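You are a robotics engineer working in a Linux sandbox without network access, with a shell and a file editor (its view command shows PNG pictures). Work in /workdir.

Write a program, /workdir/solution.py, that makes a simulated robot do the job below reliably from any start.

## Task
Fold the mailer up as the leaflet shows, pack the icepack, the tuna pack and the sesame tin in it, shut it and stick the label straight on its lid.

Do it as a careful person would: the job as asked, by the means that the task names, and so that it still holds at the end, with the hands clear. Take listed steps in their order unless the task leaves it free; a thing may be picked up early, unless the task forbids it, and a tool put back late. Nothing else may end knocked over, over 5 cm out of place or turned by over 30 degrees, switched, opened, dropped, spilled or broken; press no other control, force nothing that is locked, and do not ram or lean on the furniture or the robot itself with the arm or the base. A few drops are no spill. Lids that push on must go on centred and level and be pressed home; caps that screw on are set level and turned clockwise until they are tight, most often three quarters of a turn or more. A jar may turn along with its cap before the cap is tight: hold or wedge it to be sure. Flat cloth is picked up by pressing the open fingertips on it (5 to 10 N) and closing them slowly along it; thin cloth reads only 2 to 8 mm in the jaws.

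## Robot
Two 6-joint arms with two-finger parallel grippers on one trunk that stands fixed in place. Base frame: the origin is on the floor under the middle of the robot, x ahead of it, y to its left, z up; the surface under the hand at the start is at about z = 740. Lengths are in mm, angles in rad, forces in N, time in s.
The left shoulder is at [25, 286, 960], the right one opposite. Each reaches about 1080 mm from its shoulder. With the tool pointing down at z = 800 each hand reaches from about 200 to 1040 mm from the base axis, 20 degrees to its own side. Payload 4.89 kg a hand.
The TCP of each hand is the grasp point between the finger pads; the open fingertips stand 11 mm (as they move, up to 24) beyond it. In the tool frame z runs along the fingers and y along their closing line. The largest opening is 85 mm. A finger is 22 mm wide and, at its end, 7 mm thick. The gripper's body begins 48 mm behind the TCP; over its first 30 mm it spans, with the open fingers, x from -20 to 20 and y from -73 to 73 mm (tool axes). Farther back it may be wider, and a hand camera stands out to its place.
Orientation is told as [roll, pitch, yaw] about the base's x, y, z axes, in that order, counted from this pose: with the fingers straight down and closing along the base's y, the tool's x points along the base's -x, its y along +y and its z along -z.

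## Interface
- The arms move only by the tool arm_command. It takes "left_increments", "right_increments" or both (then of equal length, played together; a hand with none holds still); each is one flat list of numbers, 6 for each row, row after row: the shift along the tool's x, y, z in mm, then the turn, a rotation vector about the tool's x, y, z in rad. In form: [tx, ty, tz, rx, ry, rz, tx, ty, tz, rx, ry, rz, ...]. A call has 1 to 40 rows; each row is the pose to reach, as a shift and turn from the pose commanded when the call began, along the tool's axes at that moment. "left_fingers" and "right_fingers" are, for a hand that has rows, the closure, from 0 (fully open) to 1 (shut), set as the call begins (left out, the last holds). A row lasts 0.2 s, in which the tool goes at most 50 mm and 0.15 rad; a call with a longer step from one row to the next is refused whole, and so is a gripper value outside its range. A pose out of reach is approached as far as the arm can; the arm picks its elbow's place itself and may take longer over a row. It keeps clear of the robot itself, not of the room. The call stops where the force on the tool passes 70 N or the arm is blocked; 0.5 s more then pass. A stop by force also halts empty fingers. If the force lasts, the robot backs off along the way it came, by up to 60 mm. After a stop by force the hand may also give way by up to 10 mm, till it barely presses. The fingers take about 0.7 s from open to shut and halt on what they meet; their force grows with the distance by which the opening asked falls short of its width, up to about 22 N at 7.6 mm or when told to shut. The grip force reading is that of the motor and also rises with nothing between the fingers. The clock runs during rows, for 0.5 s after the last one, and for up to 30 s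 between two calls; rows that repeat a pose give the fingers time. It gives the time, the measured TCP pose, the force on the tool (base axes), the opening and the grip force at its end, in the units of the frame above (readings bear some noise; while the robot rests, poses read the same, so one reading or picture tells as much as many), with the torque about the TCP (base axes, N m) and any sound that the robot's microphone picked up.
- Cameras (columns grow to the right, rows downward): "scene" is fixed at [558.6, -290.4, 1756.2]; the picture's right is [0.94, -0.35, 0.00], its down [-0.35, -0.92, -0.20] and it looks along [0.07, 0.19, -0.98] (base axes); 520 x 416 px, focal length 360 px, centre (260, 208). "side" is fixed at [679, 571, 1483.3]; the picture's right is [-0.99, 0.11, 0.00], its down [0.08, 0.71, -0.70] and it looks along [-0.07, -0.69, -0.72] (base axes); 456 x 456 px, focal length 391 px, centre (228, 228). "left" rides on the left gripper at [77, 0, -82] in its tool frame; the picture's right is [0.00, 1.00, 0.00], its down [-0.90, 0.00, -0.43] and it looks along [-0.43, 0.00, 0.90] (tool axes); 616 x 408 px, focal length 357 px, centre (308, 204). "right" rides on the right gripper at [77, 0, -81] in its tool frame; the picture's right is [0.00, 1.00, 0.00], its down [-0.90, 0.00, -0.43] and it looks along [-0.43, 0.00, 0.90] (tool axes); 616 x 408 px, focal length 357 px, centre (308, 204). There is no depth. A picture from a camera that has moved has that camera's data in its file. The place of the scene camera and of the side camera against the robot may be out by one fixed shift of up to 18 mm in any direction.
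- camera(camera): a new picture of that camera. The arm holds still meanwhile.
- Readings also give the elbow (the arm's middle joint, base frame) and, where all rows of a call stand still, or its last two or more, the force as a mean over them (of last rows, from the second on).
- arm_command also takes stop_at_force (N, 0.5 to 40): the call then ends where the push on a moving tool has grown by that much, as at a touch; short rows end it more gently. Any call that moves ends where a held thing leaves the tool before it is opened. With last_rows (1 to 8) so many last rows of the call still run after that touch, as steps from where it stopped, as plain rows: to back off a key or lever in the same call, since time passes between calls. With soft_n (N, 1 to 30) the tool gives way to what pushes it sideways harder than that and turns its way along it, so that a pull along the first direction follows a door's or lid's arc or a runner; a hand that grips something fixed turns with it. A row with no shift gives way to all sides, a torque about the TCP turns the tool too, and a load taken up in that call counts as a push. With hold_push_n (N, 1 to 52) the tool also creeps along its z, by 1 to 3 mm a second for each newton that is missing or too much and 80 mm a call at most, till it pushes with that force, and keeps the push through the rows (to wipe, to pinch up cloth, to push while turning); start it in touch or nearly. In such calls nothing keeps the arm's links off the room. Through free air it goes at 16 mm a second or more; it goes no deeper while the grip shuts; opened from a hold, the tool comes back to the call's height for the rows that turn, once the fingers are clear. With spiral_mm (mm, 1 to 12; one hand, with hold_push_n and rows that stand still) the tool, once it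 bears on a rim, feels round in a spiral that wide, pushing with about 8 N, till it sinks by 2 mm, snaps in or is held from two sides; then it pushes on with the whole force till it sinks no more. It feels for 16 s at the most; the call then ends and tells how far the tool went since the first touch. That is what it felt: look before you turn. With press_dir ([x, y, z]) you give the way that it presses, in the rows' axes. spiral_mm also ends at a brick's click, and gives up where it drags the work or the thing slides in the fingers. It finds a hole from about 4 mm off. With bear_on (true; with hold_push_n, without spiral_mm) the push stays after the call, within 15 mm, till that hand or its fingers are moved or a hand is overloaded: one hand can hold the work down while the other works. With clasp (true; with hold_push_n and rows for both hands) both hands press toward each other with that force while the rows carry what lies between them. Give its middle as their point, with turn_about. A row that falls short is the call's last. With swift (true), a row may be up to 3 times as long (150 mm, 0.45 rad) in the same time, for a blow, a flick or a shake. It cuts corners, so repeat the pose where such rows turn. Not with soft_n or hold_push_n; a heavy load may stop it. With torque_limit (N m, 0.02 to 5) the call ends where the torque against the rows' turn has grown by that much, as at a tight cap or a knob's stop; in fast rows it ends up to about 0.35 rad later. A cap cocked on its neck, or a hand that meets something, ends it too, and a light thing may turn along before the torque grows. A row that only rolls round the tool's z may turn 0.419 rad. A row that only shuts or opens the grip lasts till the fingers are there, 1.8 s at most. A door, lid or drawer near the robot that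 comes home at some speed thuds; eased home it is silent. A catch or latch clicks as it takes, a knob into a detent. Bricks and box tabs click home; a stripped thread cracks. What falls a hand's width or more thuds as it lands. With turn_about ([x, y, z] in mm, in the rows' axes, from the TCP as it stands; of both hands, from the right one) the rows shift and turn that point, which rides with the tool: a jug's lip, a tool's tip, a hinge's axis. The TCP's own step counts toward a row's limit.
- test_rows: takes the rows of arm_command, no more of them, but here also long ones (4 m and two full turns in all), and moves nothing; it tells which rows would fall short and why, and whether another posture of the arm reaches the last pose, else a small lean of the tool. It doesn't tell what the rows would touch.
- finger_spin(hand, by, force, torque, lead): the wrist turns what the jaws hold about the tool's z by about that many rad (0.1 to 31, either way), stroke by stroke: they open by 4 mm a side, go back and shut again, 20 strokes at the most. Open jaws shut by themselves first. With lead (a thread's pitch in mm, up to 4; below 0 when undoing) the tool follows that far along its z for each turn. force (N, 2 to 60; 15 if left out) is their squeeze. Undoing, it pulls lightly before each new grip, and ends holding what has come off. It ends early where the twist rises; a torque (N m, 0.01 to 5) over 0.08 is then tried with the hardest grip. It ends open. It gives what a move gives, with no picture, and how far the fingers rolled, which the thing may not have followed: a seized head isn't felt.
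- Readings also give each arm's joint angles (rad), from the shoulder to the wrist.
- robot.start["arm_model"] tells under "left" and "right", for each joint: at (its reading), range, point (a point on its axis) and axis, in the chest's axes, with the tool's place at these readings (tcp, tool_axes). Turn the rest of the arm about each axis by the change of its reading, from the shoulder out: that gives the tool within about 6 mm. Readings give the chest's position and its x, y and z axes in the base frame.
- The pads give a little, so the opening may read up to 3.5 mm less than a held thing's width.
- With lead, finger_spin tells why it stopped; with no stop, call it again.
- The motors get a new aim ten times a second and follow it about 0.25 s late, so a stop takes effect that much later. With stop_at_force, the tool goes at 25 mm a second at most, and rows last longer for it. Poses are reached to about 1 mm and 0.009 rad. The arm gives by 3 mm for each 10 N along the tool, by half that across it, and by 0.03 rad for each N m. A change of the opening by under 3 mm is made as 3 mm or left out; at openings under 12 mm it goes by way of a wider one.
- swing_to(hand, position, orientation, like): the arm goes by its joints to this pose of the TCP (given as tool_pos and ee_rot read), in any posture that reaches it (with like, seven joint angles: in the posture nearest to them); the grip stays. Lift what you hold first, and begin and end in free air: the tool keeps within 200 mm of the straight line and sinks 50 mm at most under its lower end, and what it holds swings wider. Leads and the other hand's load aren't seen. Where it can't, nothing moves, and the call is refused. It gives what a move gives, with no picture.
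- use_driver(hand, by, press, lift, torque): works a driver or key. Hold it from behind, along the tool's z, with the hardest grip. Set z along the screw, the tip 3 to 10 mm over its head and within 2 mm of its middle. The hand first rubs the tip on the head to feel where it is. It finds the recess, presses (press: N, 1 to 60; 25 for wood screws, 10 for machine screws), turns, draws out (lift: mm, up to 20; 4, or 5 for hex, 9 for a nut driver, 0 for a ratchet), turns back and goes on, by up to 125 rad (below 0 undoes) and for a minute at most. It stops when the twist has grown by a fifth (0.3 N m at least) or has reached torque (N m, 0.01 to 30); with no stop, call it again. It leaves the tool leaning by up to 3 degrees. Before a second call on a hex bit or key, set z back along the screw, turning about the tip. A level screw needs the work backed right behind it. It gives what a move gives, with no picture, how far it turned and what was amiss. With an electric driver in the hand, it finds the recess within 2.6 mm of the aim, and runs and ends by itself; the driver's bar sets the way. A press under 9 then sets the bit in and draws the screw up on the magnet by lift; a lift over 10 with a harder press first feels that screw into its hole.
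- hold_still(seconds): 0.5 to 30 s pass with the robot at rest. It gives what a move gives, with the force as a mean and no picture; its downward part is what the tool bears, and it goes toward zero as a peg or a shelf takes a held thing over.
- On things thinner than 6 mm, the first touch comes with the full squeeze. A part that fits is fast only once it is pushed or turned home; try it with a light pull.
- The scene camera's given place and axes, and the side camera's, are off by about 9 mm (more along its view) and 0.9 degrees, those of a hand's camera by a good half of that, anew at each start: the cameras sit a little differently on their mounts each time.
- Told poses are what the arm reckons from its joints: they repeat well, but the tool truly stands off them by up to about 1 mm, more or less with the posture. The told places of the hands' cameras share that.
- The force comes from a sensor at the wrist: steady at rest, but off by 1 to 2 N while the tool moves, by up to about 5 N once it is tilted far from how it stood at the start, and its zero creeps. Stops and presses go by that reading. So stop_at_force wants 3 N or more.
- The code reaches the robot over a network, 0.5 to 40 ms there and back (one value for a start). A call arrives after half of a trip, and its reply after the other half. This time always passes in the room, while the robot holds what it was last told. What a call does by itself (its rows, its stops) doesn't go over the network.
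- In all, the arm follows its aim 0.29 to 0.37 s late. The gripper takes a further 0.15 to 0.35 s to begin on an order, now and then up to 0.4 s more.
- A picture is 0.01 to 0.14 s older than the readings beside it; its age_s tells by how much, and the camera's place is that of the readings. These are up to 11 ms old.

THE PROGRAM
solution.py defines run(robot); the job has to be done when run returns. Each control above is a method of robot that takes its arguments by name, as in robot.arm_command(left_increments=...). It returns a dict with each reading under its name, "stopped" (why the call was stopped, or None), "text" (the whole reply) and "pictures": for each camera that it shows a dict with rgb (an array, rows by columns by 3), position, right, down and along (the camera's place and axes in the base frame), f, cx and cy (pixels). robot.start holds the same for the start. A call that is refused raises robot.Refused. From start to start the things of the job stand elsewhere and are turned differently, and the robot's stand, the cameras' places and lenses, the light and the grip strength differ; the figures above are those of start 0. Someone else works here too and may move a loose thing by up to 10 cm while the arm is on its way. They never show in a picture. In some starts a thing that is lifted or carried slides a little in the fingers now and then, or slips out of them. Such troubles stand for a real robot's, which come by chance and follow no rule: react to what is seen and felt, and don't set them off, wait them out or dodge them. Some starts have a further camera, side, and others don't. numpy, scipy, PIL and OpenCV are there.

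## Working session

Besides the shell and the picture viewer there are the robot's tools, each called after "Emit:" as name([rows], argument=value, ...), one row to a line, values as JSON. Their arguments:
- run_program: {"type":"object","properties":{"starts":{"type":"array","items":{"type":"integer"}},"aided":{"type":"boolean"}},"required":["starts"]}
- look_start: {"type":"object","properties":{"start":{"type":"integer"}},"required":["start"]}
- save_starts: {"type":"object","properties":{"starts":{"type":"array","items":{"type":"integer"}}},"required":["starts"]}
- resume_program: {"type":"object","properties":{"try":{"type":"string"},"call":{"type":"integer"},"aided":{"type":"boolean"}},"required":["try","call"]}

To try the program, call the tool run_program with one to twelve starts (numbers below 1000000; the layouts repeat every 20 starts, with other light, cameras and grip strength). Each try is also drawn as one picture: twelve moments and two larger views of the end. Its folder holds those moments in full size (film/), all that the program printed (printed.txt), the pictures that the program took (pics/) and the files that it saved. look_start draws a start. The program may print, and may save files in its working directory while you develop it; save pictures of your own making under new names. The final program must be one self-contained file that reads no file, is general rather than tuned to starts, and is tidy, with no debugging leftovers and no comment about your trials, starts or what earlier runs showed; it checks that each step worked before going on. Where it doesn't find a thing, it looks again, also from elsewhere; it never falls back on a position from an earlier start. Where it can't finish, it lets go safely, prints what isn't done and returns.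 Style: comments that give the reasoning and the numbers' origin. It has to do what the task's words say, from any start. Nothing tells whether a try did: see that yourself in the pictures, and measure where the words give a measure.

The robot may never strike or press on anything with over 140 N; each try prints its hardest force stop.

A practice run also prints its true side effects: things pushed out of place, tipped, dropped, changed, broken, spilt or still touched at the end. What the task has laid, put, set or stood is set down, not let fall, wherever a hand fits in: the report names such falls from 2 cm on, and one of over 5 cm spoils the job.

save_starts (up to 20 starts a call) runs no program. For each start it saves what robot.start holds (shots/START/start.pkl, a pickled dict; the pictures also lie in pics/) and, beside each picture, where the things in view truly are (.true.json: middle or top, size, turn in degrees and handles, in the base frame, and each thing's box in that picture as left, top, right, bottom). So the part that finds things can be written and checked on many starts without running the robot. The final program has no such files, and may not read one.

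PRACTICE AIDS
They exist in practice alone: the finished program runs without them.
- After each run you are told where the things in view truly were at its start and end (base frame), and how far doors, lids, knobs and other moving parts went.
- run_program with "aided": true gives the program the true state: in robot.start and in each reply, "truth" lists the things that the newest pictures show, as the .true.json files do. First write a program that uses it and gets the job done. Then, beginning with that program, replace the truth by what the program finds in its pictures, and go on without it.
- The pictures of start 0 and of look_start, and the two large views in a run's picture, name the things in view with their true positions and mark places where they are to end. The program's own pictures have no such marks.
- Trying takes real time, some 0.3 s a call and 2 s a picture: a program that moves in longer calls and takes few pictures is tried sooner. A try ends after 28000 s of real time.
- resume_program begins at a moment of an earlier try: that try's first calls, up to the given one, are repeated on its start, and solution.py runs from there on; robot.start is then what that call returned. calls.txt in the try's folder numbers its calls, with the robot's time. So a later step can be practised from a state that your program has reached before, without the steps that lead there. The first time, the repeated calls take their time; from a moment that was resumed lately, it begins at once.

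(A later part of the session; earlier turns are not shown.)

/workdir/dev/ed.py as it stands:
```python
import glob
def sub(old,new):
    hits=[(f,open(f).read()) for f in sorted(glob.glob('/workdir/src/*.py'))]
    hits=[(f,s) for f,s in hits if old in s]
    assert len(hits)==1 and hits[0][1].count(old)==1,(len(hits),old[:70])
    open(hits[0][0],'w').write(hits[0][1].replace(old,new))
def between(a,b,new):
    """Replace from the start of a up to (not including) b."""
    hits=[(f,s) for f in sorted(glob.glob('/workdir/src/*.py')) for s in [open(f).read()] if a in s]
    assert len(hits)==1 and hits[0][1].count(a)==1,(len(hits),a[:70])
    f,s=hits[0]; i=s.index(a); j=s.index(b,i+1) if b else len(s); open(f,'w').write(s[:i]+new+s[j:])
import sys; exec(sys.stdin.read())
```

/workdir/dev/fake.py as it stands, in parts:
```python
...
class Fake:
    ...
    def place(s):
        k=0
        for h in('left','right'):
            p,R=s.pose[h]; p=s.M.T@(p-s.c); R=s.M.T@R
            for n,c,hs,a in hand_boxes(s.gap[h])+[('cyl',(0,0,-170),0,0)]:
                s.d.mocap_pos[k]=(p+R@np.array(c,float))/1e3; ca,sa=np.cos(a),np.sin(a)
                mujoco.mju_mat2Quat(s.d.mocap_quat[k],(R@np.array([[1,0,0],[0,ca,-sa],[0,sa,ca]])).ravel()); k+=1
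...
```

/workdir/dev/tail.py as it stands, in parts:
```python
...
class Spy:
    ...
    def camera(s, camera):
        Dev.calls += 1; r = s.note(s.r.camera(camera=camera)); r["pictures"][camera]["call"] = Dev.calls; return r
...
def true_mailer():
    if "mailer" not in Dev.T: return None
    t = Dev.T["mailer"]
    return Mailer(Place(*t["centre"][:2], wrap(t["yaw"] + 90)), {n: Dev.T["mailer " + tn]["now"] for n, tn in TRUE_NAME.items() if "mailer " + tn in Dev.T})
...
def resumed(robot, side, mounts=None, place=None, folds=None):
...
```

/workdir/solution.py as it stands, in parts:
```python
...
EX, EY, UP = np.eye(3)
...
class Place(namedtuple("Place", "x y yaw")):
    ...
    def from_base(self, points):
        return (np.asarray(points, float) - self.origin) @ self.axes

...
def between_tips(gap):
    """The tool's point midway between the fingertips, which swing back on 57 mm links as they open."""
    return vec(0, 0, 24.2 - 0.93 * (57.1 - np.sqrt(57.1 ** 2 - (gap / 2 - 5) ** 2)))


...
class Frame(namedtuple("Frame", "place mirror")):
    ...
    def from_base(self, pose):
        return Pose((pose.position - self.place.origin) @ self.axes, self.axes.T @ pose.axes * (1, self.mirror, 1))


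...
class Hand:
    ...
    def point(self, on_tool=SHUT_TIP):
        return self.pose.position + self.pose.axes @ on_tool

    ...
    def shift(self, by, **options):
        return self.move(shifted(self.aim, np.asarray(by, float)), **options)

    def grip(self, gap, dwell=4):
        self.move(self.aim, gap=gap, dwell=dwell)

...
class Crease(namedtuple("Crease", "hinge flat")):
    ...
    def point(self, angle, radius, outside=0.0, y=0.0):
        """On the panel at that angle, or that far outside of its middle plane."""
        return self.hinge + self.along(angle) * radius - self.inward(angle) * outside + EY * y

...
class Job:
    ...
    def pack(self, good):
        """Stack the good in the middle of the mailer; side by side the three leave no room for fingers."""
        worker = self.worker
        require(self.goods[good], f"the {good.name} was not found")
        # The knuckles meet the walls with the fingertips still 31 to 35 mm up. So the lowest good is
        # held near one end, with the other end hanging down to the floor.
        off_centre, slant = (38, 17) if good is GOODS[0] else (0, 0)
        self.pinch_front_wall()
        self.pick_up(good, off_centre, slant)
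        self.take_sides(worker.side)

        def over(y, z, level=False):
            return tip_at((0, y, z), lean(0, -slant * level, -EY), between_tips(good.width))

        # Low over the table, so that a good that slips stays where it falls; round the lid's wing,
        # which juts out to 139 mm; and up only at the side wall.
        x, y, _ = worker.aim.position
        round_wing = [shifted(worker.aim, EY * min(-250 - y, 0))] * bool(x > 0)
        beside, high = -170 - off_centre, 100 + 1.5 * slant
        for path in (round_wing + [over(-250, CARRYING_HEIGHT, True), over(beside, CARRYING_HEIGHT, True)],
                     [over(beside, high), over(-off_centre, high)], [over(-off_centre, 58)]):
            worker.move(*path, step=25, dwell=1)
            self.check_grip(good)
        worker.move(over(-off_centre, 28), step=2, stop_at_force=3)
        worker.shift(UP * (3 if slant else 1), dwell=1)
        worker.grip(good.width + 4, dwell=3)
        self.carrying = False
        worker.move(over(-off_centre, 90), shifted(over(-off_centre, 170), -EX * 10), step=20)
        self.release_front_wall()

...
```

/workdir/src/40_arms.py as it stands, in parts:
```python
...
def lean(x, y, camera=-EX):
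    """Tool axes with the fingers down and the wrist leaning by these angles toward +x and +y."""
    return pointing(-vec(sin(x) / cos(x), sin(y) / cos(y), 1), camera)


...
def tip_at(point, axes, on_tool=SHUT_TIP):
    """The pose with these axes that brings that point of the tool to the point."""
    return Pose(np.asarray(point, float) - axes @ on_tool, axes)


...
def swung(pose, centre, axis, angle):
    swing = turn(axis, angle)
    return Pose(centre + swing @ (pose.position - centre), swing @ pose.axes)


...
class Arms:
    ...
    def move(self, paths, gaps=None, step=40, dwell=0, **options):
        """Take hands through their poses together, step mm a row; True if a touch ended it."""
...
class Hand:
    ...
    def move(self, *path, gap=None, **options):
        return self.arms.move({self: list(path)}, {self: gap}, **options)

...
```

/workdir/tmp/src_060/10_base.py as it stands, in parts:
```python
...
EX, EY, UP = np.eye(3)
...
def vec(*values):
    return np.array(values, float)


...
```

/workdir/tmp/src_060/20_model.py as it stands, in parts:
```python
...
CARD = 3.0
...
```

Emit:
run_program(starts=[301,303,305,306,307])

```text
start 301: the program ran to its end; ended at 957 s after 477 calls; force stops 0; side effects: icepack was let fall 2 cm into its place; picture: runs/061_start301/film.png
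truly, at the start (base frame, mm): mailer middle [594.0, -74.0, 741.0], turned -103.0 degrees; icepack middle [756.0, 193.0, 752.0], turned -156.0 degrees; mailer inside top [598.0, -75.0, 743.0], turned -103.0 degrees; tuna pack middle [688.0, 345.0, 752.0], turned -156.0 degrees; sesame tin middle [722.0, 269.0, 752.0], turned -156.0 degrees; label middle [624.0, -446.0, 815.0], turned -108.0 degrees; mailer right outer wall middle [567.0, -195.0, 741.0], turned to -0.0 degrees (shut 90.0, open 0.0); mailer right wall top middle [559.0, -232.0, 741.0], turned to -0.0 degrees (shut 90.0, open 0.0); mailer right front ear middle [488.0, -161.0, 741.0], turned to -0.0 degrees (shut 90.0, open 0.0); mailer right inner wall middle [551.0, -269.0, 741.0], turned to -0.0 degrees (shut 90.0, open 0.0); mailer right back ear middle [654.0, -198.0, 741.0], turned to 0.0 degrees (shut 90.0, open 0.0); mailer front wall middle [510.0, -55.0, 741.0], turned to 0.0 degrees (shut 90.0, open 0.0); goods tray middle [722.0, 269.0, 744.0], turned -156.0 degrees; mailer back wall middle [679.0, -93.0, 741.0], turned to -0.0 degrees (shut 90.0, open 0.0); mailer right lid wing middle [738.0, -212.0, 741.0], turned to 0.0 degrees (shut 90.0, open 0.0); mailer left inner wall middle [638.0, 120.0, 741.0], turned to -0.0 degrees (shut 90.0, open 0.0)
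truly, at the end (base frame, mm): mailer middle [501.0, -47.0, 741.0], turned -93.0 degrees; icepack middle [505.0, -40.0, 751.0], turned 87.0 degrees; mailer inside top [505.0, -48.0, 743.0], turned -93.0 degrees; tuna pack middle [504.0, -48.0, 767.0], turned 87.0 degrees; sesame tin middle [504.0, -45.0, 783.0], turned -158.0 degrees; label middle [500.0, -70.0, 811.0], turned -93.0 degrees; mailer right wall top middle [496.0, -132.0, 812.0], turned to 88.6 degrees (shut 90.0, open 0.0); mailer left wall top middle [506.0, 38.0, 812.0], turned to 88.5 degrees (shut 90.0, open 0.0); mailer right front ear middle [467.0, -131.0, 775.0], turned to 89.5 degrees (shut 90.0, open 0.0); mailer right lid wing middle [499.0, -122.0, 784.0], turned to 94.4 degrees (shut 90.0, open 0.0); mailer left lid wing middle [507.0, 28.0, 784.0], turned to 93.5 degrees (shut 90.0, open 0.0); mailer left front ear middle [477.0, 39.0, 775.0], turned to 89.5 degrees (shut 90.0, open 0.0); mailer right outer wall middle [496.0, -136.0, 777.0], turned to 89.6 degrees (shut 90.0, open 0.0); mailer left outer wall middle [506.0, 41.0, 777.0], turned to 89.6 degrees (shut 90.0, open 0.0); mailer right inner wall middle [496.0, -129.0, 778.0], turned to 90.8 degrees (shut 90.0, open 0.0); mailer left inner wall middle [506.0, 34.0, 778.0], turned to 90.9 degrees (shut 90.0, open 0.0)
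truly, parts that move: mailer right outer wall turns from 90 (shut) to 0 (open) degrees: -0 at the start, -0.1 to 90.3 on the way, 89.6 at the end; mailer right wall top turns from 90 (shut) to 0 (open) degrees: -0 at the start, -0 to 94.7 on the way, 88.6 at the end; mailer right front ear turns from 90 (shut) to 0 (open) degrees: -0 at the start, -27.8 to 160.9 on the way, 89.5 at the end; mailer right inner wall turns from 90 (shut) to 0 (open) degrees: -0 at the start, -0.1 to 108.6 on the way, 90.8 at the end; mailer right back ear turns from 90 (shut) to 0 (open) degrees: 0 at the start, -46.9 to 157.4 on the way, 89.5 at the end; mailer front wall turns from 90 (shut) to 0 (open) degrees: 0 at the start, 0 to 149.1 on the way, 89.3 at the end; mailer back wall turns from 90 (shut) to 0 (open) degrees: -0 at the start, -0 to 154.1 on the way, 91.1 at the end; mailer right lid wing turns from 90 (shut) to 0 (open) degrees: 0 at the start, 0 to 171.2 on the way, 94.4 at the end
The mailer is folded, packed, shut and labelled.

start 303: the program ran to its end; ended at 930 s after 457 calls; force stops 0; side effects: none; picture: runs/061_start303/film.png
truly, at the start (base frame, mm): mailer middle [530.0, -29.0, 741.0], turned -93.0 degrees; icepack middle [795.0, 201.0, 752.0], turned -140.0 degrees; mailer inside top [534.0, -29.0, 743.0], turned -93.0 degrees; tuna pack middle [689.0, 328.0, 752.0], turned -140.0 degrees; sesame tin middle [742.0, 265.0, 752.0], turned -140.0 degrees; label middle [595.0, -463.0, 815.0], turned -75.0 degrees; mailer right wall top middle [521.0, -191.0, 741.0], turned to -0.0 degrees (shut 90.0, open 0.0); mailer right inner wall middle [520.0, -228.0, 741.0], turned to -0.0 degrees (shut 90.0, open 0.0); mailer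 right outer wall middle [523.0, -153.0, 741.0], turned to -0.0 degrees (shut 90.0, open 0.0); mailer right back ear middle [609.0, -141.0, 741.0], turned to 0.0 degrees (shut 90.0, open 0.0); mailer right front ear middle [439.0, -132.0, 741.0], turned to -0.0 degrees (shut 90.0, open 0.0); mailer left inner wall middle [540.0, 170.0, 741.0], turned to -0.0 degrees (shut 90.0, open 0.0); goods tray middle [742.0, 265.0, 744.0], turned -140.0 degrees; mailer right lid wing middle [695.0, -141.0, 741.0], turned to 0.0 degrees (shut 90.0, open 0.0); mailer left wall top middle [538.0, 132.0, 741.0], turned to -0.0 degrees (shut 90.0, open 0.0); mailer back wall middle [616.0, -34.0, 741.0], turned to -0.0 degrees (shut 90.0, open 0.0)
truly, at the end (base frame, mm): mailer middle [505.0, 7.0, 741.0], turned -92.0 degrees; icepack middle [506.0, 10.0, 751.0], turned 88.0 degrees; mailer inside top [509.0, 7.0, 743.0], turned -92.0 degrees; tuna pack middle [504.0, 8.0, 767.0], turned 88.0 degrees; sesame tin middle [506.0, 8.0, 783.0], turned -141.0 degrees; label middle [504.0, -15.0, 811.0], turned -91.0 degrees; mailer right wall top middle [502.0, -78.0, 811.0], turned to 93.2 degrees (shut 90.0, open 0.0); mailer left wall top middle [507.0, 92.0, 811.0], turned to 93.1 degrees (shut 90.0, open 0.0); mailer right lid wing middle [505.0, -68.0, 784.0], turned to 93.4 degrees (shut 90.0, open 0.0); mailer right front ear middle [473.0, -77.0, 775.0], turned to 89.5 degrees (shut 90.0, open 0.0); mailer left lid wing middle [509.0, 83.0, 784.0], turned to 92.8 degrees (shut 90.0, open 0.0); mailer left front ear middle [478.0, 93.0, 775.0], turned to 89.5 degrees (shut 90.0, open 0.0); mailer right outer wall middle [502.0, -81.0, 777.0], turned to 89.6 degrees (shut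 90.0, open 0.0); mailer left outer wall middle [507.0, 96.0, 777.0], turned to 89.6 degrees (shut 90.0, open 0.0); mailer right inner wall middle [503.0, -74.0, 777.0], turned to 86.2 degrees (shut 90.0, open 0.0); mailer left inner wall middle [507.0, 89.0, 777.0], turned to 86.3 degrees (shut 90.0, open 0.0)
truly, parts that move: mailer right wall top turns from 90 (shut) to 0 (open) degrees: -0 at the start, -0 to 94.5 on the way, 93.2 at the end; mailer right inner wall turns from 90 (shut) to 0 (open) degrees: -0 at the start, -0 to 109.7 on the way, 86.2 at the end; mailer right outer wall turns from 90 (shut) to 0 (open) degrees: -0 at the start, -0.1 to 90.3 on the way, 89.6 at the end; mailer right back ear turns from 90 (shut) to 0 (open) degrees: 0 at the start, -42.2 to 156.6 on the way, 89.5 at the end; mailer right front ear turns from 90 (shut) to 0 (open) degrees: -0 at the start, -27.1 to 158.8 on the way, 89.5 at the end; mailer left inner wall turns from 90 (shut) to 0 (open) degrees: -0 at the start, -0 to 108.7 on the way, 86.3 at the end; mailer right lid wing turns from 90 (shut) to 0 (open) degrees: 0 at the start, -0.2 to 170.2 on the way, 93.4 at the end; mailer left wall top turns from 90 (shut) to 0 (open) degrees: -0 at the start, -0 to 98.4 on the way, 93.1 at the end
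The mailer is folded, packed, shut and labelled.

start 305: the program ran to its end; ended at 907 s after 444 calls; force stops 0; side effects: none; picture: runs/061_start305/film.png
truly, at the start (base frame, mm): mailer middle [632.0, -77.0, 741.0], turned -73.0 degrees; icepack middle [742.0, 299.0, 752.0], turned -161.0 degrees; mailer inside top [635.0, -76.0, 743.0], turned -73.0 degrees; tuna pack middle [687.0, 455.0, 752.0], turned -161.0 degrees; sesame tin middle [714.0, 377.0, 752.0], turned -161.0 degrees; label middle [657.0, -388.0, 815.0], turned -95.0 degrees; mailer front wall middle [549.0, -102.0, 741.0], turned to 0.0 degrees (shut 90.0, open 0.0); mailer right front ear middle [582.0, -205.0, 741.0], turned to -0.0 degrees (shut 90.0, open 0.0); goods tray middle [714.0, 377.0, 744.0], turned -161.0 degrees; mailer right outer wall middle [668.0, -195.0, 741.0], turned to -0.0 degrees (shut 90.0, open 0.0); mailer left front ear middle [519.0, 1.0, 741.0], turned to -0.0 degrees (shut 90.0, open 0.0); mailer right wall top middle [679.0, -232.0, 741.0], turned to -0.0 degrees (shut 90.0, open 0.0); mailer right inner wall middle [690.0, -267.0, 741.0], turned to -0.0 degrees (shut 90.0, open 0.0); mailer left outer wall middle [595.0, 41.0, 741.0], turned to -0.0 degrees (shut 90.0, open 0.0); mailer back wall middle [714.0, -52.0, 741.0], turned to -0.0 degrees (shut 90.0, open 0.0); mailer right back ear middle [744.0, -155.0, 741.0], turned to 0.0 degrees (shut 90.0, open 0.0)
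truly, at the end (base frame, mm): mailer middle [523.0, -5.0, 741.0], turned -90.0 degrees; icepack middle [525.0, 0.0, 751.0], turned 90.0 degrees; mailer inside top [527.0, -5.0, 743.0], turned -90.0 degrees; tuna pack middle [526.0, -6.0, 767.0], turned 91.0 degrees; sesame tin middle [524.0, -4.0, 783.0], turned -160.0 degrees; label middle [523.0, -28.0, 811.0], turned -90.0 degrees; mailer right wall top middle [523.0, -91.0, 811.0], turned to 91.1 degrees (shut 90.0, open 0.0); mailer left wall top middle [523.0, 80.0, 812.0], turned to 90.2 degrees (shut 90.0, open 0.0); mailer right lid wing middle [525.0, -81.0, 784.0], turned to 93.9 degrees (shut 90.0, open 0.0); mailer right front ear middle [494.0, -90.0, 775.0], turned to 89.5 degrees (shut 90.0, open 0.0); mailer left lid wing middle [525.0, 70.0, 784.0], turned to 93.0 degrees (shut 90.0, open 0.0); mailer left front ear middle [494.0, 80.0, 775.0], turned to 89.5 degrees (shut 90.0, open 0.0); mailer right outer wall middle [523.0, -94.0, 777.0], turned to 89.6 degrees (shut 90.0, open 0.0); mailer left outer wall middle [523.0, 83.0, 777.0], turned to 89.6 degrees (shut 90.0, open 0.0); mailer right inner wall middle [523.0, -87.0, 777.0], turned to 88.3 degrees (shut 90.0, open 0.0); mailer left inner wall middle [523.0, 76.0, 777.0], turned to 89.2 degrees (shut 90.0, open 0.0)
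truly, parts that move: mailer front wall turns from 90 (shut) to 0 (open) degrees: 0 at the start, 0 to 149.1 on the way, 89.3 at the end; mailer right front ear turns from 90 (shut) to 0 (open) degrees: -0 at the start, -27.7 to 159.2 on the way, 89.5 at the end; mailer right outer wall turns from 90 (shut) to 0 (open) degrees: -0 at the start, -0.1 to 90.3 on the way, 89.6 at the end; mailer left front ear turns from 90 (shut) to 0 (open) degrees: -0 at the start, -27.7 to 156.7 on the way, 89.5 at the end; mailer right wall top turns from 90 (shut) to 0 (open) degrees: -0 at the start, -0 to 97.9 on the way, 91.1 at the end; mailer right inner wall turns from 90 (shut) to 0 (open) degrees: -0 at the start, -0.1 to 108.2 on the way, 88.3 at the end; mailer left outer wall turns from 90 (shut) to 0 (open) degrees: -0 at the start, -0.1 to 90.3 on the way, 89.6 at the end; mailer back wall turns from 90 (shut) to 0 (open) degrees: -0 at the start, -0 to 153.4 on the way, 91.1 at the end
The mailer is folded, packed, shut and labelled.

start 306: the program ran to its end; ended at 948 s after 461 calls; force stops 0; side effects: none; picture: runs/061_start306/film.png
truly, at the start (base frame, mm): mailer middle [729.0, -113.0, 741.0], turned -87.0 degrees; icepack middle [711.0, 417.0, 752.0], turned 30.0 degrees; mailer inside top [733.0, -113.0, 743.0], turned -87.0 degrees; tuna pack middle [793.0, 273.0, 752.0], turned 30.0 degrees; sesame tin middle [752.0, 345.0, 752.0], turned 30.0 degrees; label middle [807.0, -489.0, 815.0], turned -62.0 degrees; goods tray middle [752.0, 345.0, 744.0], turned 30.0 degrees; mailer right front ear middle [649.0, -225.0, 741.0], turned to -0.0 degrees (shut 90.0, open 0.0); mailer right inner wall middle [739.0, -312.0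, 741.0], turned to -0.0 degrees (shut 90.0, open 0.0); mailer right wall top middle [737.0, -274.0, 741.0], turned to -0.0 degrees (shut 90.0, open 0.0); mailer right outer wall middle [735.0, -236.0, 741.0], turned to -0.0 degrees (shut 90.0, open 0.0); mailer front wall middle [642.0, -117.0, 741.0], turned to 0.0 degrees (shut 90.0, open 0.0); mailer right back ear middle [819.0, -216.0, 741.0], turned to 0.0 degrees (shut 90.0, open 0.0); mailer left inner wall middle [718.0, 86.0, 741.0], turned to -0.0 degrees (shut 90.0, open 0.0); label feeder middle [860.0, -461.0, 777.0], turned -62.0 degrees; mailer left wall top middle [720.0, 49.0, 741.0], turned to -0.0 degrees (shut 90.0, open 0.0)
truly, at the end (base frame, mm): mailer middle [621.0, -39.0, 741.0], turned -89.0 degrees; icepack middle [620.0, -35.0, 751.0], turned -87.0 degrees; mailer inside top [625.0, -38.0, 743.0], turned -89.0 degrees; tuna pack middle [621.0, -42.0, 767.0], turned -88.0 degrees; sesame tin middle [621.0, -37.0, 783.0], turned 30.0 degrees; label middle [622.0, -62.0, 811.0], turned -88.0 degrees; mailer left wall top middle [619.0, 47.0, 812.0], turned to 87.4 degrees (shut 90.0, open 0.0); mailer right wall top middle [623.0, -124.0, 812.0], turned to 88.0 degrees (shut 90.0, open 0.0); mailer left front ear middle [590.0, 46.0, 775.0], turned to 89.5 degrees (shut 90.0, open 0.0); mailer left lid wing middle [621.0, 36.0, 784.0], turned to 94.5 degrees (shut 90.0, open 0.0); mailer left outer wall middle [619.0, 50.0, 777.0], turned to 89.6 degrees (shut 90.0, open 0.0); mailer right lid wing middle [625.0, -114.0, 784.0], turned to 93.2 degrees (shut 90.0, open 0.0); mailer right front ear middle [594.0, -124.0, 775.0], turned to 89.5 degrees (shut 90.0, open 0.0); mailer left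 inner wall middle [619.0, 43.0, 778.0], turned to 92.0 degrees (shut 90.0, open 0.0); mailer right outer wall middle [623.0, -127.0, 777.0], turned to 89.6 degrees (shut 90.0, open 0.0); mailer right inner wall middle [623.0, -120.0, 778.0], turned to 91.4 degrees (shut 90.0, open 0.0)
truly, parts that move: mailer right front ear turns from 90 (shut) to 0 (open) degrees: -0 at the start, -27.4 to 156.7 on the way, 89.5 at the end; mailer right inner wall turns from 90 (shut) to 0 (open) degrees: -0 at the start, -0 to 109.2 on the way, 91.4 at the end; mailer right wall top turns from 90 (shut) to 0 (open) degrees: -0 at the start, -0.1 to 98.1 on the way, 88 at the end; mailer right outer wall turns from 90 (shut) to 0 (open) degrees: -0 at the start, -0.1 to 90.3 on the way, 89.6 at the end; mailer front wall turns from 90 (shut) to 0 (open) degrees: 0 at the start, 0 to 148.9 on the way, 89.3 at the end; mailer right back ear turns from 90 (shut) to 0 (open) degrees: 0 at the start, -51.9 to 158.9 on the way, 89.5 at the end; mailer left inner wall turns from 90 (shut) to 0 (open) degrees: -0 at the start, -0.1 to 110 on the way, 92 at the end; mailer left wall top turns from 90 (shut) to 0 (open) degrees: -0 at the start, -0.2 to 98.5 on the way, 87.4 at the end
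The mailer is folded, packed, shut and labelled.

start 307: the program ran to its end; ended at 907 s after 446 calls; force stops 0; side effects: none; picture: runs/061_start307/film.png
truly, at the start (base frame, mm): mailer middle [532.0, 47.0, 741.0], turned -96.0 degrees; icepack middle [723.0, 343.0, 752.0], turned -173.0 degrees; mailer inside top [536.0, 46.0, 743.0], turned -96.0 degrees; tuna pack middle [703.0, 507.0, 752.0], turned -173.0 degrees; sesame tin middle [713.0, 425.0, 752.0], turned -173.0 degrees; label middle [661.0, -269.0, 815.0], turned -96.0 degrees; mailer right outer wall middle [519.0, -76.0, 741.0], turned to -0.0 degrees (shut 90.0, open 0.0); mailer right back ear middle [606.0, -69.0, 741.0], turned to 0.0 degrees (shut 90.0, open 0.0); mailer right wall top middle [516.0, -114.0, 741.0], turned to -0.0 degrees (shut 90.0, open 0.0); mailer back wall middle [618.0, 38.0, 741.0], turned to -0.0 degrees (shut 90.0, open 0.0); mailer right inner wall middle [512.0, -151.0, 741.0], turned to -0.0 degrees (shut 90.0, open 0.0); mailer right front ear middle [436.0, -52.0, 741.0], turned to -0.0 degrees (shut 90.0, open 0.0); mailer right lid wing middle [691.0, -72.0, 741.0], turned to 0.0 degrees (shut 90.0, open 0.0); mailer front wall middle [446.0, 55.0, 741.0], turned to 0.0 degrees (shut 90.0, open 0.0); mailer lid middle [702.0, 30.0, 741.0], turned to -0.0 degrees (shut 90.0, open 0.0); mailer left back ear middle [627.0, 146.0, 741.0], turned to 0.0 degrees (shut 90.0, open 0.0)
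truly, at the end (base frame, mm): mailer middle [505.0, 1.0, 741.0], turned -90.0 degrees; icepack middle [506.0, 5.0, 751.0], turned 89.0 degrees; mailer inside top [509.0, 1.0, 743.0], turned -90.0 degrees; tuna pack middle [507.0, 0.0, 767.0], turned 90.0 degrees; sesame tin middle [506.0, 1.0, 783.0], turned -172.0 degrees; label middle [506.0, -23.0, 811.0], turned -90.0 degrees; mailer right wall top middle [505.0, -85.0, 812.0], turned to 88.7 degrees (shut 90.0, open 0.0); mailer left wall top middle [505.0, 86.0, 811.0], turned to 90.7 degrees (shut 90.0, open 0.0); mailer right lid wing middle [507.0, -75.0, 784.0], turned to 92.0 degrees (shut 90.0, open 0.0); mailer left lid wing middle [508.0, 76.0, 784.0], turned to 92.7 degrees (shut 90.0, open 0.0); mailer right front ear middle [476.0, -84.0, 775.0], turned to 89.5 degrees (shut 90.0, open 0.0); mailer left front ear middle [476.0, 86.0, 775.0], turned to 89.5 degrees (shut 90.0, open 0.0); mailer right outer wall middle [505.0, -88.0, 777.0], turned to 89.6 degrees (shut 90.0, open 0.0); mailer left outer wall middle [505.0, 89.0, 777.0], turned to 89.6 degrees (shut 90.0, open 0.0); mailer right inner wall middle [505.0, -81.0, 778.0], turned to 90.7 degrees (shut 90.0, open 0.0); mailer left inner wall middle [505.0, 82.0, 777.0], turned to 88.7 degrees (shut 90.0, open 0.0)
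truly, parts that move: mailer right outer wall turns from 90 (shut) to 0 (open) degrees: -0 at the start, -0.1 to 90.3 on the way, 89.6 at the end; mailer right back ear turns from 90 (shut) to 0 (open) degrees: 0 at the start, -45.8 to 158.3 on the way, 89.5 at the end; mailer right wall top turns from 90 (shut) to 0 (open) degrees: -0 at the start, -0.1 to 96.7 on the way, 88.7 at the end; mailer back wall turns from 90 (shut) to 0 (open) degrees: -0 at the start, -0 to 153.6 on the way, 91.1 at the end; mailer right inner wall turns from 90 (shut) to 0 (open) degrees: -0 at the start, -0 to 108.9 on the way, 90.7 at the end; mailer right front ear turns from 90 (shut) to 0 (open) degrees: -0 at the start, -25.8 to 157 on the way, 89.5 at the end; mailer right lid wing turns from 90 (shut) to 0 (open) degrees: 0 at the start, 0 to 169.9 on the way, 92 at the end; mailer front wall turns from 90 (shut) to 0 (open) degrees: 0 at the start, 0 to 148.5 on the way, 89.3 at the end
The mailer is folded, packed, shut and labelled.
```

```bash
cd /workdir; ls runs/061_start301; head -5 runs/061_start301/calls.txt | cut -c1-300; awk '$1>=225 && $1<=290' runs/061_start301/calls.txt | cut -c1-200; echo; for d in runs/059* runs/060*; do grep -A26 "== icepack" $d/log.txt | grep -E "pack:|pick_up:" | cut -c1-70 | tail -11 | awk '{$1=$2=$3="";printf "%s;", $0}'; echo; done
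```

```text
calls.txt
film
film.png
pics
printed.txt
solution.py
1 1.6 s swing_to
2 2.4 s swing_to
3 4.3 s arm_command
4 4.3 s camera
5 4.4 s camera
225 453.6 s arm_command
226 456.3 s arm_command
227 457.6 s arm_command
228 459.3 s arm_command
229 460.9 s arm_command
230 462.6 s arm_command
231 465.3 s arm_command
232 466.6 s arm_command
233 468.6 s arm_command
234 469.9 s arm_command
235 471.4 s arm_command
236 473.7 s arm_command
237 474.9 s arm_command
238 476.8 s arm_command
239 477.9 s arm_command
240 481.4 s arm_command
241 481.4 s camera
242 481.4 s camera
243 484.9 s arm_command
244 485.0 s camera
245 486.9 s arm_command
246 489.8 s arm_command
247 493.9 s arm_command
248 497.2 s arm_command
249 499.7 s arm_command
250 500.8 s arm_command
251 502.4 s arm_command
252 503.5 s arm_command
253 507.4 s arm_command
254 507.4 s camera
255 507.4 s camera
256 510.9 s arm_command
257 510.9 s camera
258 512.9 s arm_command
259 515.8 s arm_command
260 519.5 s arm_command
261 519.5 s camera
262 524.4 s arm_command
263 524.4 s camera
264 526.0 s arm_command
265 529.0 s arm_command
266 530.5 s arm_command
267 532.5 s arm_command
268 534.6 s arm_command
269 535.5 s swing_to
270 540.4 s arm_command
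271 543.4 s arm_command
272 544.9 s arm_command
273 547.4 s arm_command
274 548.5 s arm_command
275 550.4 s arm_command
276 551.3 s swing_to
277 553.5 s arm_command
278 555.2 s arm_command
279 556.3 s arm_command
280 557.2 s swing_to
281 560.6 s arm_command
282 560.7 s camera
283 560.7 s camera
284 564.6 s arm_command
285 564.6 s camera
286 568.4 s arm_command
287 571.7 s arm_command
288 571.7 s camera
289 573.7 s arm_command
290 576.4 s arm_command

   |l [0 -37 0] F[0 0 1] g68.2 touch;   |l [0 -38 8] F[0 0 -1] g68.2;   |l [0 -37 9] F[0 0 0] g51.9;   |l [0 -37 47] F[0 0 -1] g51.9;   |l [1 -207 46] F[0 0 -1] g51.9;   |l [-1 -38 122] F[0 0 -1] g51.9;   |l [0 -38 55] F[0 1 -1] g51.9;   |l [1 -37 33] F[0 0 1] g51.9 touch;   |l [0 -38 36] F[0 1 -1] g51.9;   |l [0 -38 36] F[0 1 0] g56.2;   |l [-10 -38 167] F[0 0 0] g56.2;
   |l [0 -37 0] F[0 2 2] g68.6 touch;   |l [0 -37 8] F[0 2 1] g68.6;   |l [0 -37 8] F[0 2 2] g52.1;   |l [0 -36 47] F[-1 2 0] g52.1;   |l [0 -207 46] F[1 0 0] g52.1;   |l [0 -38 122] F[0 0 0] g52.1;   |l [0 -38 54] F[1 0 0] g52.1;   |l [0 -38 33] F[1 0 1] g52.1 touch;   |l [0 -38 36] F[0 1 -1] g52.1;   |l [0 -38 36] F[1 1 0] g56.4;   |l [-10 -38 167] F[1 1 0] g56.4;
   |l [1 -37 0] F[1 1 3] g68.4 touch;   |l [0 -37 9] F[1 1 1] g68.4;   |l [-1 -37 9] F[1 0 1] g52.0;   |l [-1 -37 46] F[1 1 0] g52.0;   |l [0 -208 47] F[1 0 1] g52.0;   |l [0 -38 122] F[0 -1 0] g52.0;   |l [0 -38 55] F[0 -1 0] g52.0;   |l [1 -38 33] F[0 0 0] g52.0 touch;   |l [1 -38 36] F[0 -1 -1] g52.0;   |l [1 -38 36] F[0 -1 0] g56.4;   |l [-9 -38 166] F[0 -1 0] g56.4;
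   |l [-1 -37 0] F[-1 -1 1] g68.4 touch;   |l [0 -36 8] F[0 -1 0] g68.4;   |l [0 -36 8] F[0 0 0] g52.0;   |l [0 -36 47] F[-1 0 -1] g52.0;   |l [0 -207 47] F[-1 0 -1] g52.0;   |l [0 -38 122] F[0 1 -1] g52.0;   |l [0 -38 54] F[0 0 0] g52.0;   |l [0 -37 32] F[0 1 0] g52.0 touch;   |l [0 -38 35] F[0 0 -1] g52.0;   |l [0 -38 36] F[0 0 -1] g56.0;   |l [-10 -38 167] F[0 0 -1] g56.0;
   |l [0 -36 0] F[1 -1 2] g68.7 touch;   |l [0 -37 8] F[1 0 1] g68.7;   |l [0 -37 9] F[1 0 2] g52.0;   |l [0 -38 46] F[1 0 0] g52.0;   |l [0 -207 47] F[0 0 0] g52.0;   |l [0 -38 122] F[-1 0 1] g52.0;   |l [0 -38 55] F[0 0 1] g52.0;   |l [0 -38 33] F[-1 0 0] g52.0 touch;   |l [0 -38 36] F[-1 0 1] g52.0;   |l [0 -38 36] F[-1 0 1] g56.4;   |l [-10 -38 167] F[-1 1 0] g56.4;
   |l [0 -37 1] F[0 1 1] g68.4 touch;   |l [0 -37 9] F[0 1 0] g68.4;   |l [0 -37 9] F[0 1 0] g52.1;   |l [0 -37 46] F[0 1 -1] g52.1;   |l [0 -207 47] F[0 0 0] g52.1;   |l [0 -38 122] F[0 0 0] g52.1;   |l [0 -38 55] F[0 0 -1] g52.1;   |l [1 -38 33] F[0 0 1] g52.1 touch;   |l [1 -38 37] F[0 1 0] g52.1;   |l [1 -38 37] F[0 1 0] g56.2;   |l [-10 -38 166] F[0 0 1] g56.2;
   |l [0 -38 0] F[1 0 1] g68.4 touch;   |l [0 -37 9] F[0 0 0] g68.4;   |l [0 -37 9] F[1 0 1] g52.0;   |l [0 -37 46] F[0 1 0] g52.0;   |l [0 -207 47] F[0 0 -1] g52.0;   |l [0 -38 122] F[0 0 -1] g52.0;   |l [0 -38 54] F[0 0 -1] g52.0;   |l [0 -38 33] F[0 0 0] g52.0 touch;   |l [0 -38 36] F[0 0 -1] g52.0;   |l [0 -38 36] F[0 1 0] g55.9;   |l [-10 -38 167] F[0 0 0] g55.9;
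   |l [0 -37 0] F[-1 -1 0] g68.8 touch;   |l [0 -37 8] F[-1 -1 -1] g68.8;   |l [0 -37 8] F[-1 -1 -1] g52.0;   |l [0 -37 47] F[-1 -1 -2] g52.0;   |l [0 -207 47] F[-2 0 0] g52.0;   |l [0 -38 122] F[-1 0 -2] g52.0;   |l [0 -38 55] F[-1 0 -2] g52.0;   |l [0 -38 33] F[-1 0 -2] g52.0 touch;   |l [0 -38 36] F[0 0 -2] g52.0;   |l [0 -38 36] F[0 0 -1] g56.4;   |l [-10 -38 166] F[-1 0 -1] g56.4;
   |l [0 -37 1] F[-1 0 1] g68.9 touch;   |l [0 -37 9] F[0 0 0] g68.9;   |l [0 -36 9] F[-1 0 1] g52.1;   |l [0 -37 47] F[-1 1 -1] g52.1;   |l [0 -207 47] F[-1 0 0] g52.1;   |l [0 -38 122] F[0 0 -1] g52.1;   |l [0 -38 55] F[0 1 0] g52.1;   |l [0 -38 32] F[0 0 0] g52.1 touch;   |l [0 -38 35] F[-1 0 -1] g52.1;   |l [0 -38 35] F[-1 0 0] g56.5;   |l [-10 -38 167] F[-1 1 0] g56.5;
   |l [0 -37 -1] F[2 -1 1] g68.2 touch;   |l [0 -37 7] F[1 -1 0] g68.2;   |l [0 -37 8] F[1 -1 0] g52.1;   |l [-1 -37 47] F[1 -1 -1] g52.1;   |l [0 -207 47] F[1 0 -1] g52.1;   |l [-1 -38 122] F[1 0 0] g52.1;   |l [0 -37 54] F[0 0 0] g52.1;   |l [0 -37 32] F[1 0 0] g52.1 touch;   |l [-1 -38 35] F[1 0 0] g52.1;   |l [0 -38 35] F[1 0 0] g56.3;   |l [-10 -38 166] F[1 0 0] g56.3;
```

```bash
cd /workdir; cp solution.py tmp/final_061.py; cat > tmp/x.py <<'EOF'
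LIFT = 3
def DEV_RUN(robot):
    j = resumed(robot, "left"); w = j.worker
    def tell(tag):
        robot.camera("left"); t = Dev.T["icepack"]; m = true_mailer()
        print("  >>", tag, "tip", w.point(between_tips(52)), "icepack", m.place.from_base(t["centre"]), "tilt", t["tilt"], "F", w.force, "mailer", np.array(m.place))
    tell("above")
    w.shift(-UP * 30, step=2, stop_at_force=3); tell("touch")
    w.shift(UP * LIFT, dwell=1); tell("lifted")
    w.grip(56, dwell=3); tell("open")
    w.shift(UP * 60, step=20); tell("up")
EOF
dev/build dev tmp/x.py
```

```text
loads
```

Emit:
resume_program(try="061_start301", call=272, aided=true)

```text
start 301: the program ran to its end; ended at 552 s after 10 calls; force stops 0; side effects: kit box front is still touched; icepack was let fall 2 cm into its place; picture: runs/062_start301/film.png
truly, at the start (base frame, mm): mailer middle [594.0, -74.0, 741.0], turned -103.0 degrees; icepack middle [756.0, 193.0, 752.0], turned -156.0 degrees; mailer inside top [598.0, -75.0, 743.0], turned -103.0 degrees; tuna pack middle [688.0, 345.0, 752.0], turned -156.0 degrees; sesame tin middle [722.0, 269.0, 752.0], turned -156.0 degrees; label middle [624.0, -446.0, 815.0], turned -108.0 degrees; mailer right outer wall middle [567.0, -195.0, 741.0], turned to -0.0 degrees (shut 90.0, open 0.0); mailer right wall top middle [559.0, -232.0, 741.0], turned to -0.0 degrees (shut 90.0, open 0.0); mailer right front ear middle [488.0, -161.0, 741.0], turned to -0.0 degrees (shut 90.0, open 0.0); mailer right inner wall middle [551.0, -269.0, 741.0], turned to -0.0 degrees (shut 90.0, open 0.0); mailer right back ear middle [654.0, -198.0, 741.0], turned to 0.0 degrees (shut 90.0, open 0.0); mailer front wall middle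 [510.0, -55.0, 741.0], turned to 0.0 degrees (shut 90.0, open 0.0); goods tray middle [722.0, 269.0, 744.0], turned -156.0 degrees; mailer back wall middle [679.0, -93.0, 741.0], turned to -0.0 degrees (shut 90.0, open 0.0); mailer right lid wing middle [738.0, -212.0, 741.0], turned to 0.0 degrees (shut 90.0, open 0.0); mailer left inner wall middle [638.0, 120.0, 741.0], turned to -0.0 degrees (shut 90.0, open 0.0)
truly, at the end (base frame, mm): mailer middle [507.0, -46.0, 742.0], turned -91.0 degrees; icepack middle [509.0, -38.0, 751.0], turned 89.0 degrees; mailer inside top [511.0, -46.0, 743.0], turned -91.0 degrees; tuna pack middle [688.0, 345.0, 752.0], turned -156.0 degrees; sesame tin middle [722.0, 269.0, 752.0], turned -156.0 degrees; label middle [624.0, -446.0, 815.0], turned -108.0 degrees; mailer right front ear middle [476.0, -130.0, 775.0], turned to 89.5 degrees (shut 90.0, open 0.0); mailer right wall top middle [505.0, -131.0, 812.0], turned to 88.8 degrees (shut 90.0, open 0.0); mailer front wall middle [455.0, -45.0, 776.0], turned to 90.0 degrees (shut 90.0, open 0.0); mailer right inner wall middle [505.0, -127.0, 778.0], turned to 90.6 degrees (shut 90.0, open 0.0); mailer right outer wall middle [505.0, -134.0, 777.0], turned to 89.6 degrees (shut 90.0, open 0.0); mailer left wall top middle [508.0, 40.0, 812.0], turned to 88.6 degrees (shut 90.0, open 0.0); mailer lid middle [587.0, -47.0, 853.0], turned to -34.0 degrees (shut 90.0, open 0.0); mailer right back ear middle [534.0, -131.0, 775.0], turned to 89.4 degrees (shut 90.0, open 0.0); mailer left inner wall middle [508.0, 36.0, 778.0], turned to 90.8 degrees (shut 90.0, open 0.0); mailer left outer wall middle [508.0, 43.0, 777.0], turned to 89.6 degrees (shut 90.0, open 0.0)
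truly, parts that move: mailer right outer wall turns from 90 (shut) to 0 (open) degrees: -0 at the start, -0.1 to 90.3 on the way, 89.6 at the end; mailer right wall top turns from 90 (shut) to 0 (open) degrees: -0 at the start, -0 to 94.7 on the way, 88.8 at the end; mailer right front ear turns from 90 (shut) to 0 (open) degrees: -0 at the start, -27.8 to 160.9 on the way, 89.5 at the end; mailer right inner wall turns from 90 (shut) to 0 (open) degrees: -0 at the start, -0.1 to 108.6 on the way, 90.6 at the end; mailer right back ear turns from 90 (shut) to 0 (open) degrees: 0 at the start, -46.9 to 157.4 on the way, 89.4 at the end; mailer front wall turns from 90 (shut) to 0 (open) degrees: 0 at the start, 0 to 149.1 on the way, 90 at the end; mailer back wall turns from 90 (shut) to 0 (open) degrees: -0 at the start, -0 to 154.1 on the way, 89.3 at the end; mailer right lid wing turns from 90 (shut) to 0 (open) degrees: 0 at the start, 0 to 7.2 on the way, 1.2 at the end
  >> up tip [  0.6 -39.  105.2] icepack [ 1.9  8.  11. ] tilt 0 F [-0.3  0.   0.5] mailer [507. -46.  -1.]
```

```bash
cd /workdir; cat $(ls -d runs/* | tail -1)/log.txt | cut -c1-200
```

```text
  >> above tip [  0.6 -39.1  58.3] icepack [ 1.9  4.  45. ] tilt 20 F [0.1 0.4 0.2] mailer [507. -46.  -1.]
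      moved: icepack [509.0, -42.0, 785.0] 89.0 -> [509.0, -42.0, 768.0] 89.0 tilt 20
   3 DEV_RUN:1891 t548 |l [1 -39 38] F[0 0 1] g52.0 front=90 back=89 lfe=90 lbe=89 lo=90 lt=89 li=91 rfe=90 rt=89 ri=91 touch
  >> touch tip [  0.6 -38.9  41.5] icepack [ 1.9  4.  28. ] tilt 20 F [-0.  -0.4  1.3] mailer [507. -46.  -1.]
   5 DEV_RUN:1892 t549 |l [1 -39 41] F[0 0 0] g52.0 ro=90
  >> lifted tip [  0.8 -38.9  44.7] icepack [ 1.9  4.  32. ] tilt 20 F [-0.2  0.  -0.2] mailer [507. -46.  -1.]
      moved: icepack [509.0, -42.0, 772.0] 89.0 -> [509.0, -38.0, 751.0] 90.0 tilt 0
   7 DEV_RUN:1893 t551 |l [1 -39 41] F[0 0 0] g56.4
  >> open tip [  0.9 -38.9  44.7] icepack [ 1.9  8.  11. ] tilt 0 F [-0.2 -0.   0.5] mailer [507. -46.  -1.]
   9 DEV_RUN:1894 t552 |l [1 -39 102] F[0 0 0] g56.4 lid=-34 rbe=89
  >> up tip [  0.6 -39.  105.2] icepack [ 1.9  8.  11. ] tilt 0 F [-0.3  0.   0.5] mailer [507. -46.  -1.]
```

```bash
cd /workdir; cat > tmp/x.py <<'EOF'
def DEV_RUN(robot):
    j = resumed(robot, "left"); w = j.worker
    def tell(tag):
        robot.camera("left"); t = Dev.T["icepack"]; m = true_mailer()
        print("  >>", tag, "tip", w.point(between_tips(52)), "icepack", m.place.from_base(t["centre"]), "tilt", t["tilt"], "F", w.force, "mailer", np.array(m.place))
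    w.shift(-UP * 30, step=2, stop_at_force=3); tell("touch")
    w.move(*(swung(w.aim, vec(0, 52.5, CARD), EX, a) for a in range(1, 9)), stop_at_force=3); tell("rolled")
    w.shift(UP * 1, dwell=1); tell("lifted")
    w.grip(56, dwell=3); tell("open")
    w.move(tip_at((0, -38, 90), lean(0, 0, -EY), between_tips(52)), step=20); tell("up")
EOF
dev/build dev tmp/x.py; for d in runs/059* runs/060*; do grep -E "pack:14.*touch" $d/log.txt | awk '{printf "%s %s; ", $7, $10}'; echo; done
```

```text
loads
33] 1]; 29] -1]; 35] 1]; 
33] 1]; 28] 1]; 35] 2]; 
33] 0]; 27] 0]; 35] 1]; 
32] 0]; 26] 0]; 35] 0]; 
33] 0]; 27] 0]; 35] 2]; 
33] 1]; 26] 0]; 36] 1]; 
33] 0]; 28] -1]; 34] 2]; 
33] -2]; 27] -1]; 36] 0]; 
32] 0]; 29] 0]; 35] 1]; 
32] 0]; 28] 0]; 35] 2]; 
```

Emit:
resume_program(try="061_start301", call=272, aided=true)

```text
start 301: the program ran to its end; ended at 554 s after 11 calls; force stops 0; side effects: kit box front is still touched; picture: runs/063_start301/film.png
truly, at the start (base frame, mm): mailer middle [594.0, -74.0, 741.0], turned -103.0 degrees; icepack middle [756.0, 193.0, 752.0], turned -156.0 degrees; mailer inside top [598.0, -75.0, 743.0], turned -103.0 degrees; tuna pack middle [688.0, 345.0, 752.0], turned -156.0 degrees; sesame tin middle [722.0, 269.0, 752.0], turned -156.0 degrees; label middle [624.0, -446.0, 815.0], turned -108.0 degrees; mailer right outer wall middle [567.0, -195.0, 741.0], turned to -0.0 degrees (shut 90.0, open 0.0); mailer right wall top middle [559.0, -232.0, 741.0], turned to -0.0 degrees (shut 90.0, open 0.0); mailer right front ear middle [488.0, -161.0, 741.0], turned to -0.0 degrees (shut 90.0, open 0.0); mailer right inner wall middle [551.0, -269.0, 741.0], turned to -0.0 degrees (shut 90.0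, open 0.0); mailer right back ear middle [654.0, -198.0, 741.0], turned to 0.0 degrees (shut 90.0, open 0.0); mailer front wall middle [510.0, -55.0, 741.0], turned to 0.0 degrees (shut 90.0, open 0.0); goods tray middle [722.0, 269.0, 744.0], turned -156.0 degrees; mailer back wall middle [679.0, -93.0, 741.0], turned to -0.0 degrees (shut 90.0, open 0.0); mailer right lid wing middle [738.0, -212.0, 741.0], turned to 0.0 degrees (shut 90.0, open 0.0); mailer left inner wall middle [638.0, 120.0, 741.0], turned to -0.0 degrees (shut 90.0, open 0.0)
truly, at the end (base frame, mm): mailer middle [507.0, -46.0, 742.0], turned -91.0 degrees; icepack middle [508.0, -39.0, 751.0], turned 89.0 degrees; mailer inside top [511.0, -46.0, 743.0], turned -91.0 degrees; tuna pack middle [688.0, 345.0, 752.0], turned -156.0 degrees; sesame tin middle [722.0, 269.0, 752.0], turned -156.0 degrees; label middle [624.0, -446.0, 815.0], turned -108.0 degrees; mailer right front ear middle [476.0, -130.0, 775.0], turned to 89.5 degrees (shut 90.0, open 0.0); mailer right wall top middle [505.0, -131.0, 812.0], turned to 88.8 degrees (shut 90.0, open 0.0); mailer left wall top middle [508.0, 39.0, 812.0], turned to 88.6 degrees (shut 90.0, open 0.0); mailer front wall middle [455.0, -45.0, 776.0], turned to 89.9 degrees (shut 90.0, open 0.0); mailer right inner wall middle [505.0, -127.0, 778.0], turned to 90.6 degrees (shut 90.0, open 0.0); mailer right outer wall middle [505.0, -134.0, 777.0], turned to 89.6 degrees (shut 90.0, open 0.0); mailer left inner wall middle [508.0, 36.0, 778.0], turned to 90.8 degrees (shut 90.0, open 0.0); mailer left outer wall middle [508.0, 43.0, 777.0], turned to 89.6 degrees (shut 90.0, open 0.0); mailer lid middle [588.0, -47.0, 852.0], turned to -34.1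 degrees (shut 90.0, open 0.0); mailer right back ear middle [534.0, -132.0, 775.0], turned to 89.4 degrees (shut 90.0, open 0.0)
truly, parts that move: mailer right outer wall turns from 90 (shut) to 0 (open) degrees: -0 at the start, -0 to 89.6 on the way, 89.6 at the end; mailer right wall top turns from 90 (shut) to 0 (open) degrees: -0 at the start, -0 to 88.8 on the way, 88.8 at the end; mailer right front ear turns from 90 (shut) to 0 (open) degrees: -0 at the start, -0 to 89.5 on the way, 89.5 at the end; mailer right inner wall turns from 90 (shut) to 0 (open) degrees: -0 at the start, -0 to 90.6 on the way, 90.6 at the end; mailer right back ear turns from 90 (shut) to 0 (open) degrees: 0 at the start, 0 to 89.4 on the way, 89.4 at the end; mailer front wall turns from 90 (shut) to 0 (open) degrees: 0 at the start, 0 to 90 on the way, 89.9 at the end; mailer back wall turns from 90 (shut) to 0 (open) degrees: -0 at the start, -0 to 89.3 on the way, 88.8 at the end; mailer right lid wing turns from 90 (shut) to 0 (open) degrees: 0 at the start, 0 to 0 on the way, 0 at the end
  >> up tip [  0.7 -39.3  90.3] icepack [ 0.9  7.  11. ] tilt 0 F [0.  0.4 0.6] mailer [507. -46.  -1.]
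```

```bash
cd /workdir; cat $(ls -d runs/* | tail -1)/log.txt | cut -c1-200
```

```text
      moved: icepack [509.0, -42.0, 785.0] 89.0 -> [509.0, -42.0, 768.0] 89.0 tilt 20
   2 DEV_RUN:1889 t548 |l [1 -39 38] F[0 0 0] g52.0 front=90 back=89 lbe=89 lo=90 lt=89 li=91 rbe=89 ro=90 rt=89 ri=91 touch
  >> touch tip [  0.7 -38.9  41.1] icepack [ 1.9  4.  28. ] tilt 20 F [ 0.2 -0.   0.5] mailer [507. -46.  -1.]
   4 DEV_RUN:1890 t550 |l [0 -40 31] F[0 0 0] g52.0 lid=-34 touch
  >> rolled tip [  0.1 -40.7  34.7] icepack [ 0.9  4.  25. ] tilt 14 F [-0.5  0.4  0.1] mailer [507. -46.  -1.]
   6 DEV_RUN:1891 t551 |l [0 -40 32] F[0 0 0] g52.0 rfe=90
  >> lifted tip [  0.3 -40.8  35.9] icepack [ 0.9  4.  27. ] tilt 14 F [-0.2  0.1 -0.2] mailer [507. -46.  -1.]
      moved: icepack [508.0, -42.0, 767.0] 89.0 -> [509.0, -39.0, 751.0] 89.0 tilt 0
   8 DEV_RUN:1892 t552 |l [0 -40 33] F[-1 0 0] g56.0
  >> open tip [  0.2 -40.7  36.1] icepack [ 1.9  7.  11. ] tilt 0 F [-1.1  0.3  0.5] mailer [507. -46.  -1.]
   10 DEV_RUN:1893 t554 |l [1 -39 87] F[0 0 1] g56.4
  >> up tip [  0.7 -39.3  90.3] icepack [ 0.9  7.  11. ] tilt 0 F [0.  0.4 0.6] mailer [507. -46.  -1.]
```

```bash
cd /workdir; python3 dev/ed.py <<'EOF'
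sub('''        worker.shift(UP * (3 if slant else 1), dwell=1)
''','''        if slant:
            # The hanging end is down; the held one follows until the knuckles meet the walls.
            low_end = vec(0, good.length / 2, CARD)
            worker.move(*(swung(worker.aim, low_end, EX, a) for a in range(1, 9)), stop_at_force=3)
        worker.shift(UP, dwell=1)
''')
sub('''still 31 to 35 mm up. So the lowest good is
        # held near one end, with the other end hanging down to the floor.''','''still about 30 mm up. So the lowest good is
        # held near one end, with the other end hanging down to the floor.''')
EOF
dev/build final; awk 'length>120' solution.py; diff tmp/final_061.py solution.py
```

```text
loads
1409c1409
<         # The knuckles meet the walls with the fingertips still 31 to 35 mm up. So the lowest good is
---
>         # The knuckles meet the walls with the fingertips still about 30 mm up. So the lowest good is
1429c1429,1433
<         worker.shift(UP * (3 if slant else 1), dwell=1)
---
>         if slant:
>             # The hanging end is down; the held one follows until the knuckles meet the walls.
>             low_end = vec(0, good.length / 2, CARD)
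>             worker.move(*(swung(worker.aim, low_end, EX, a) for a in range(1, 9)), stop_at_force=3)
>         worker.shift(UP, dwell=1)
```

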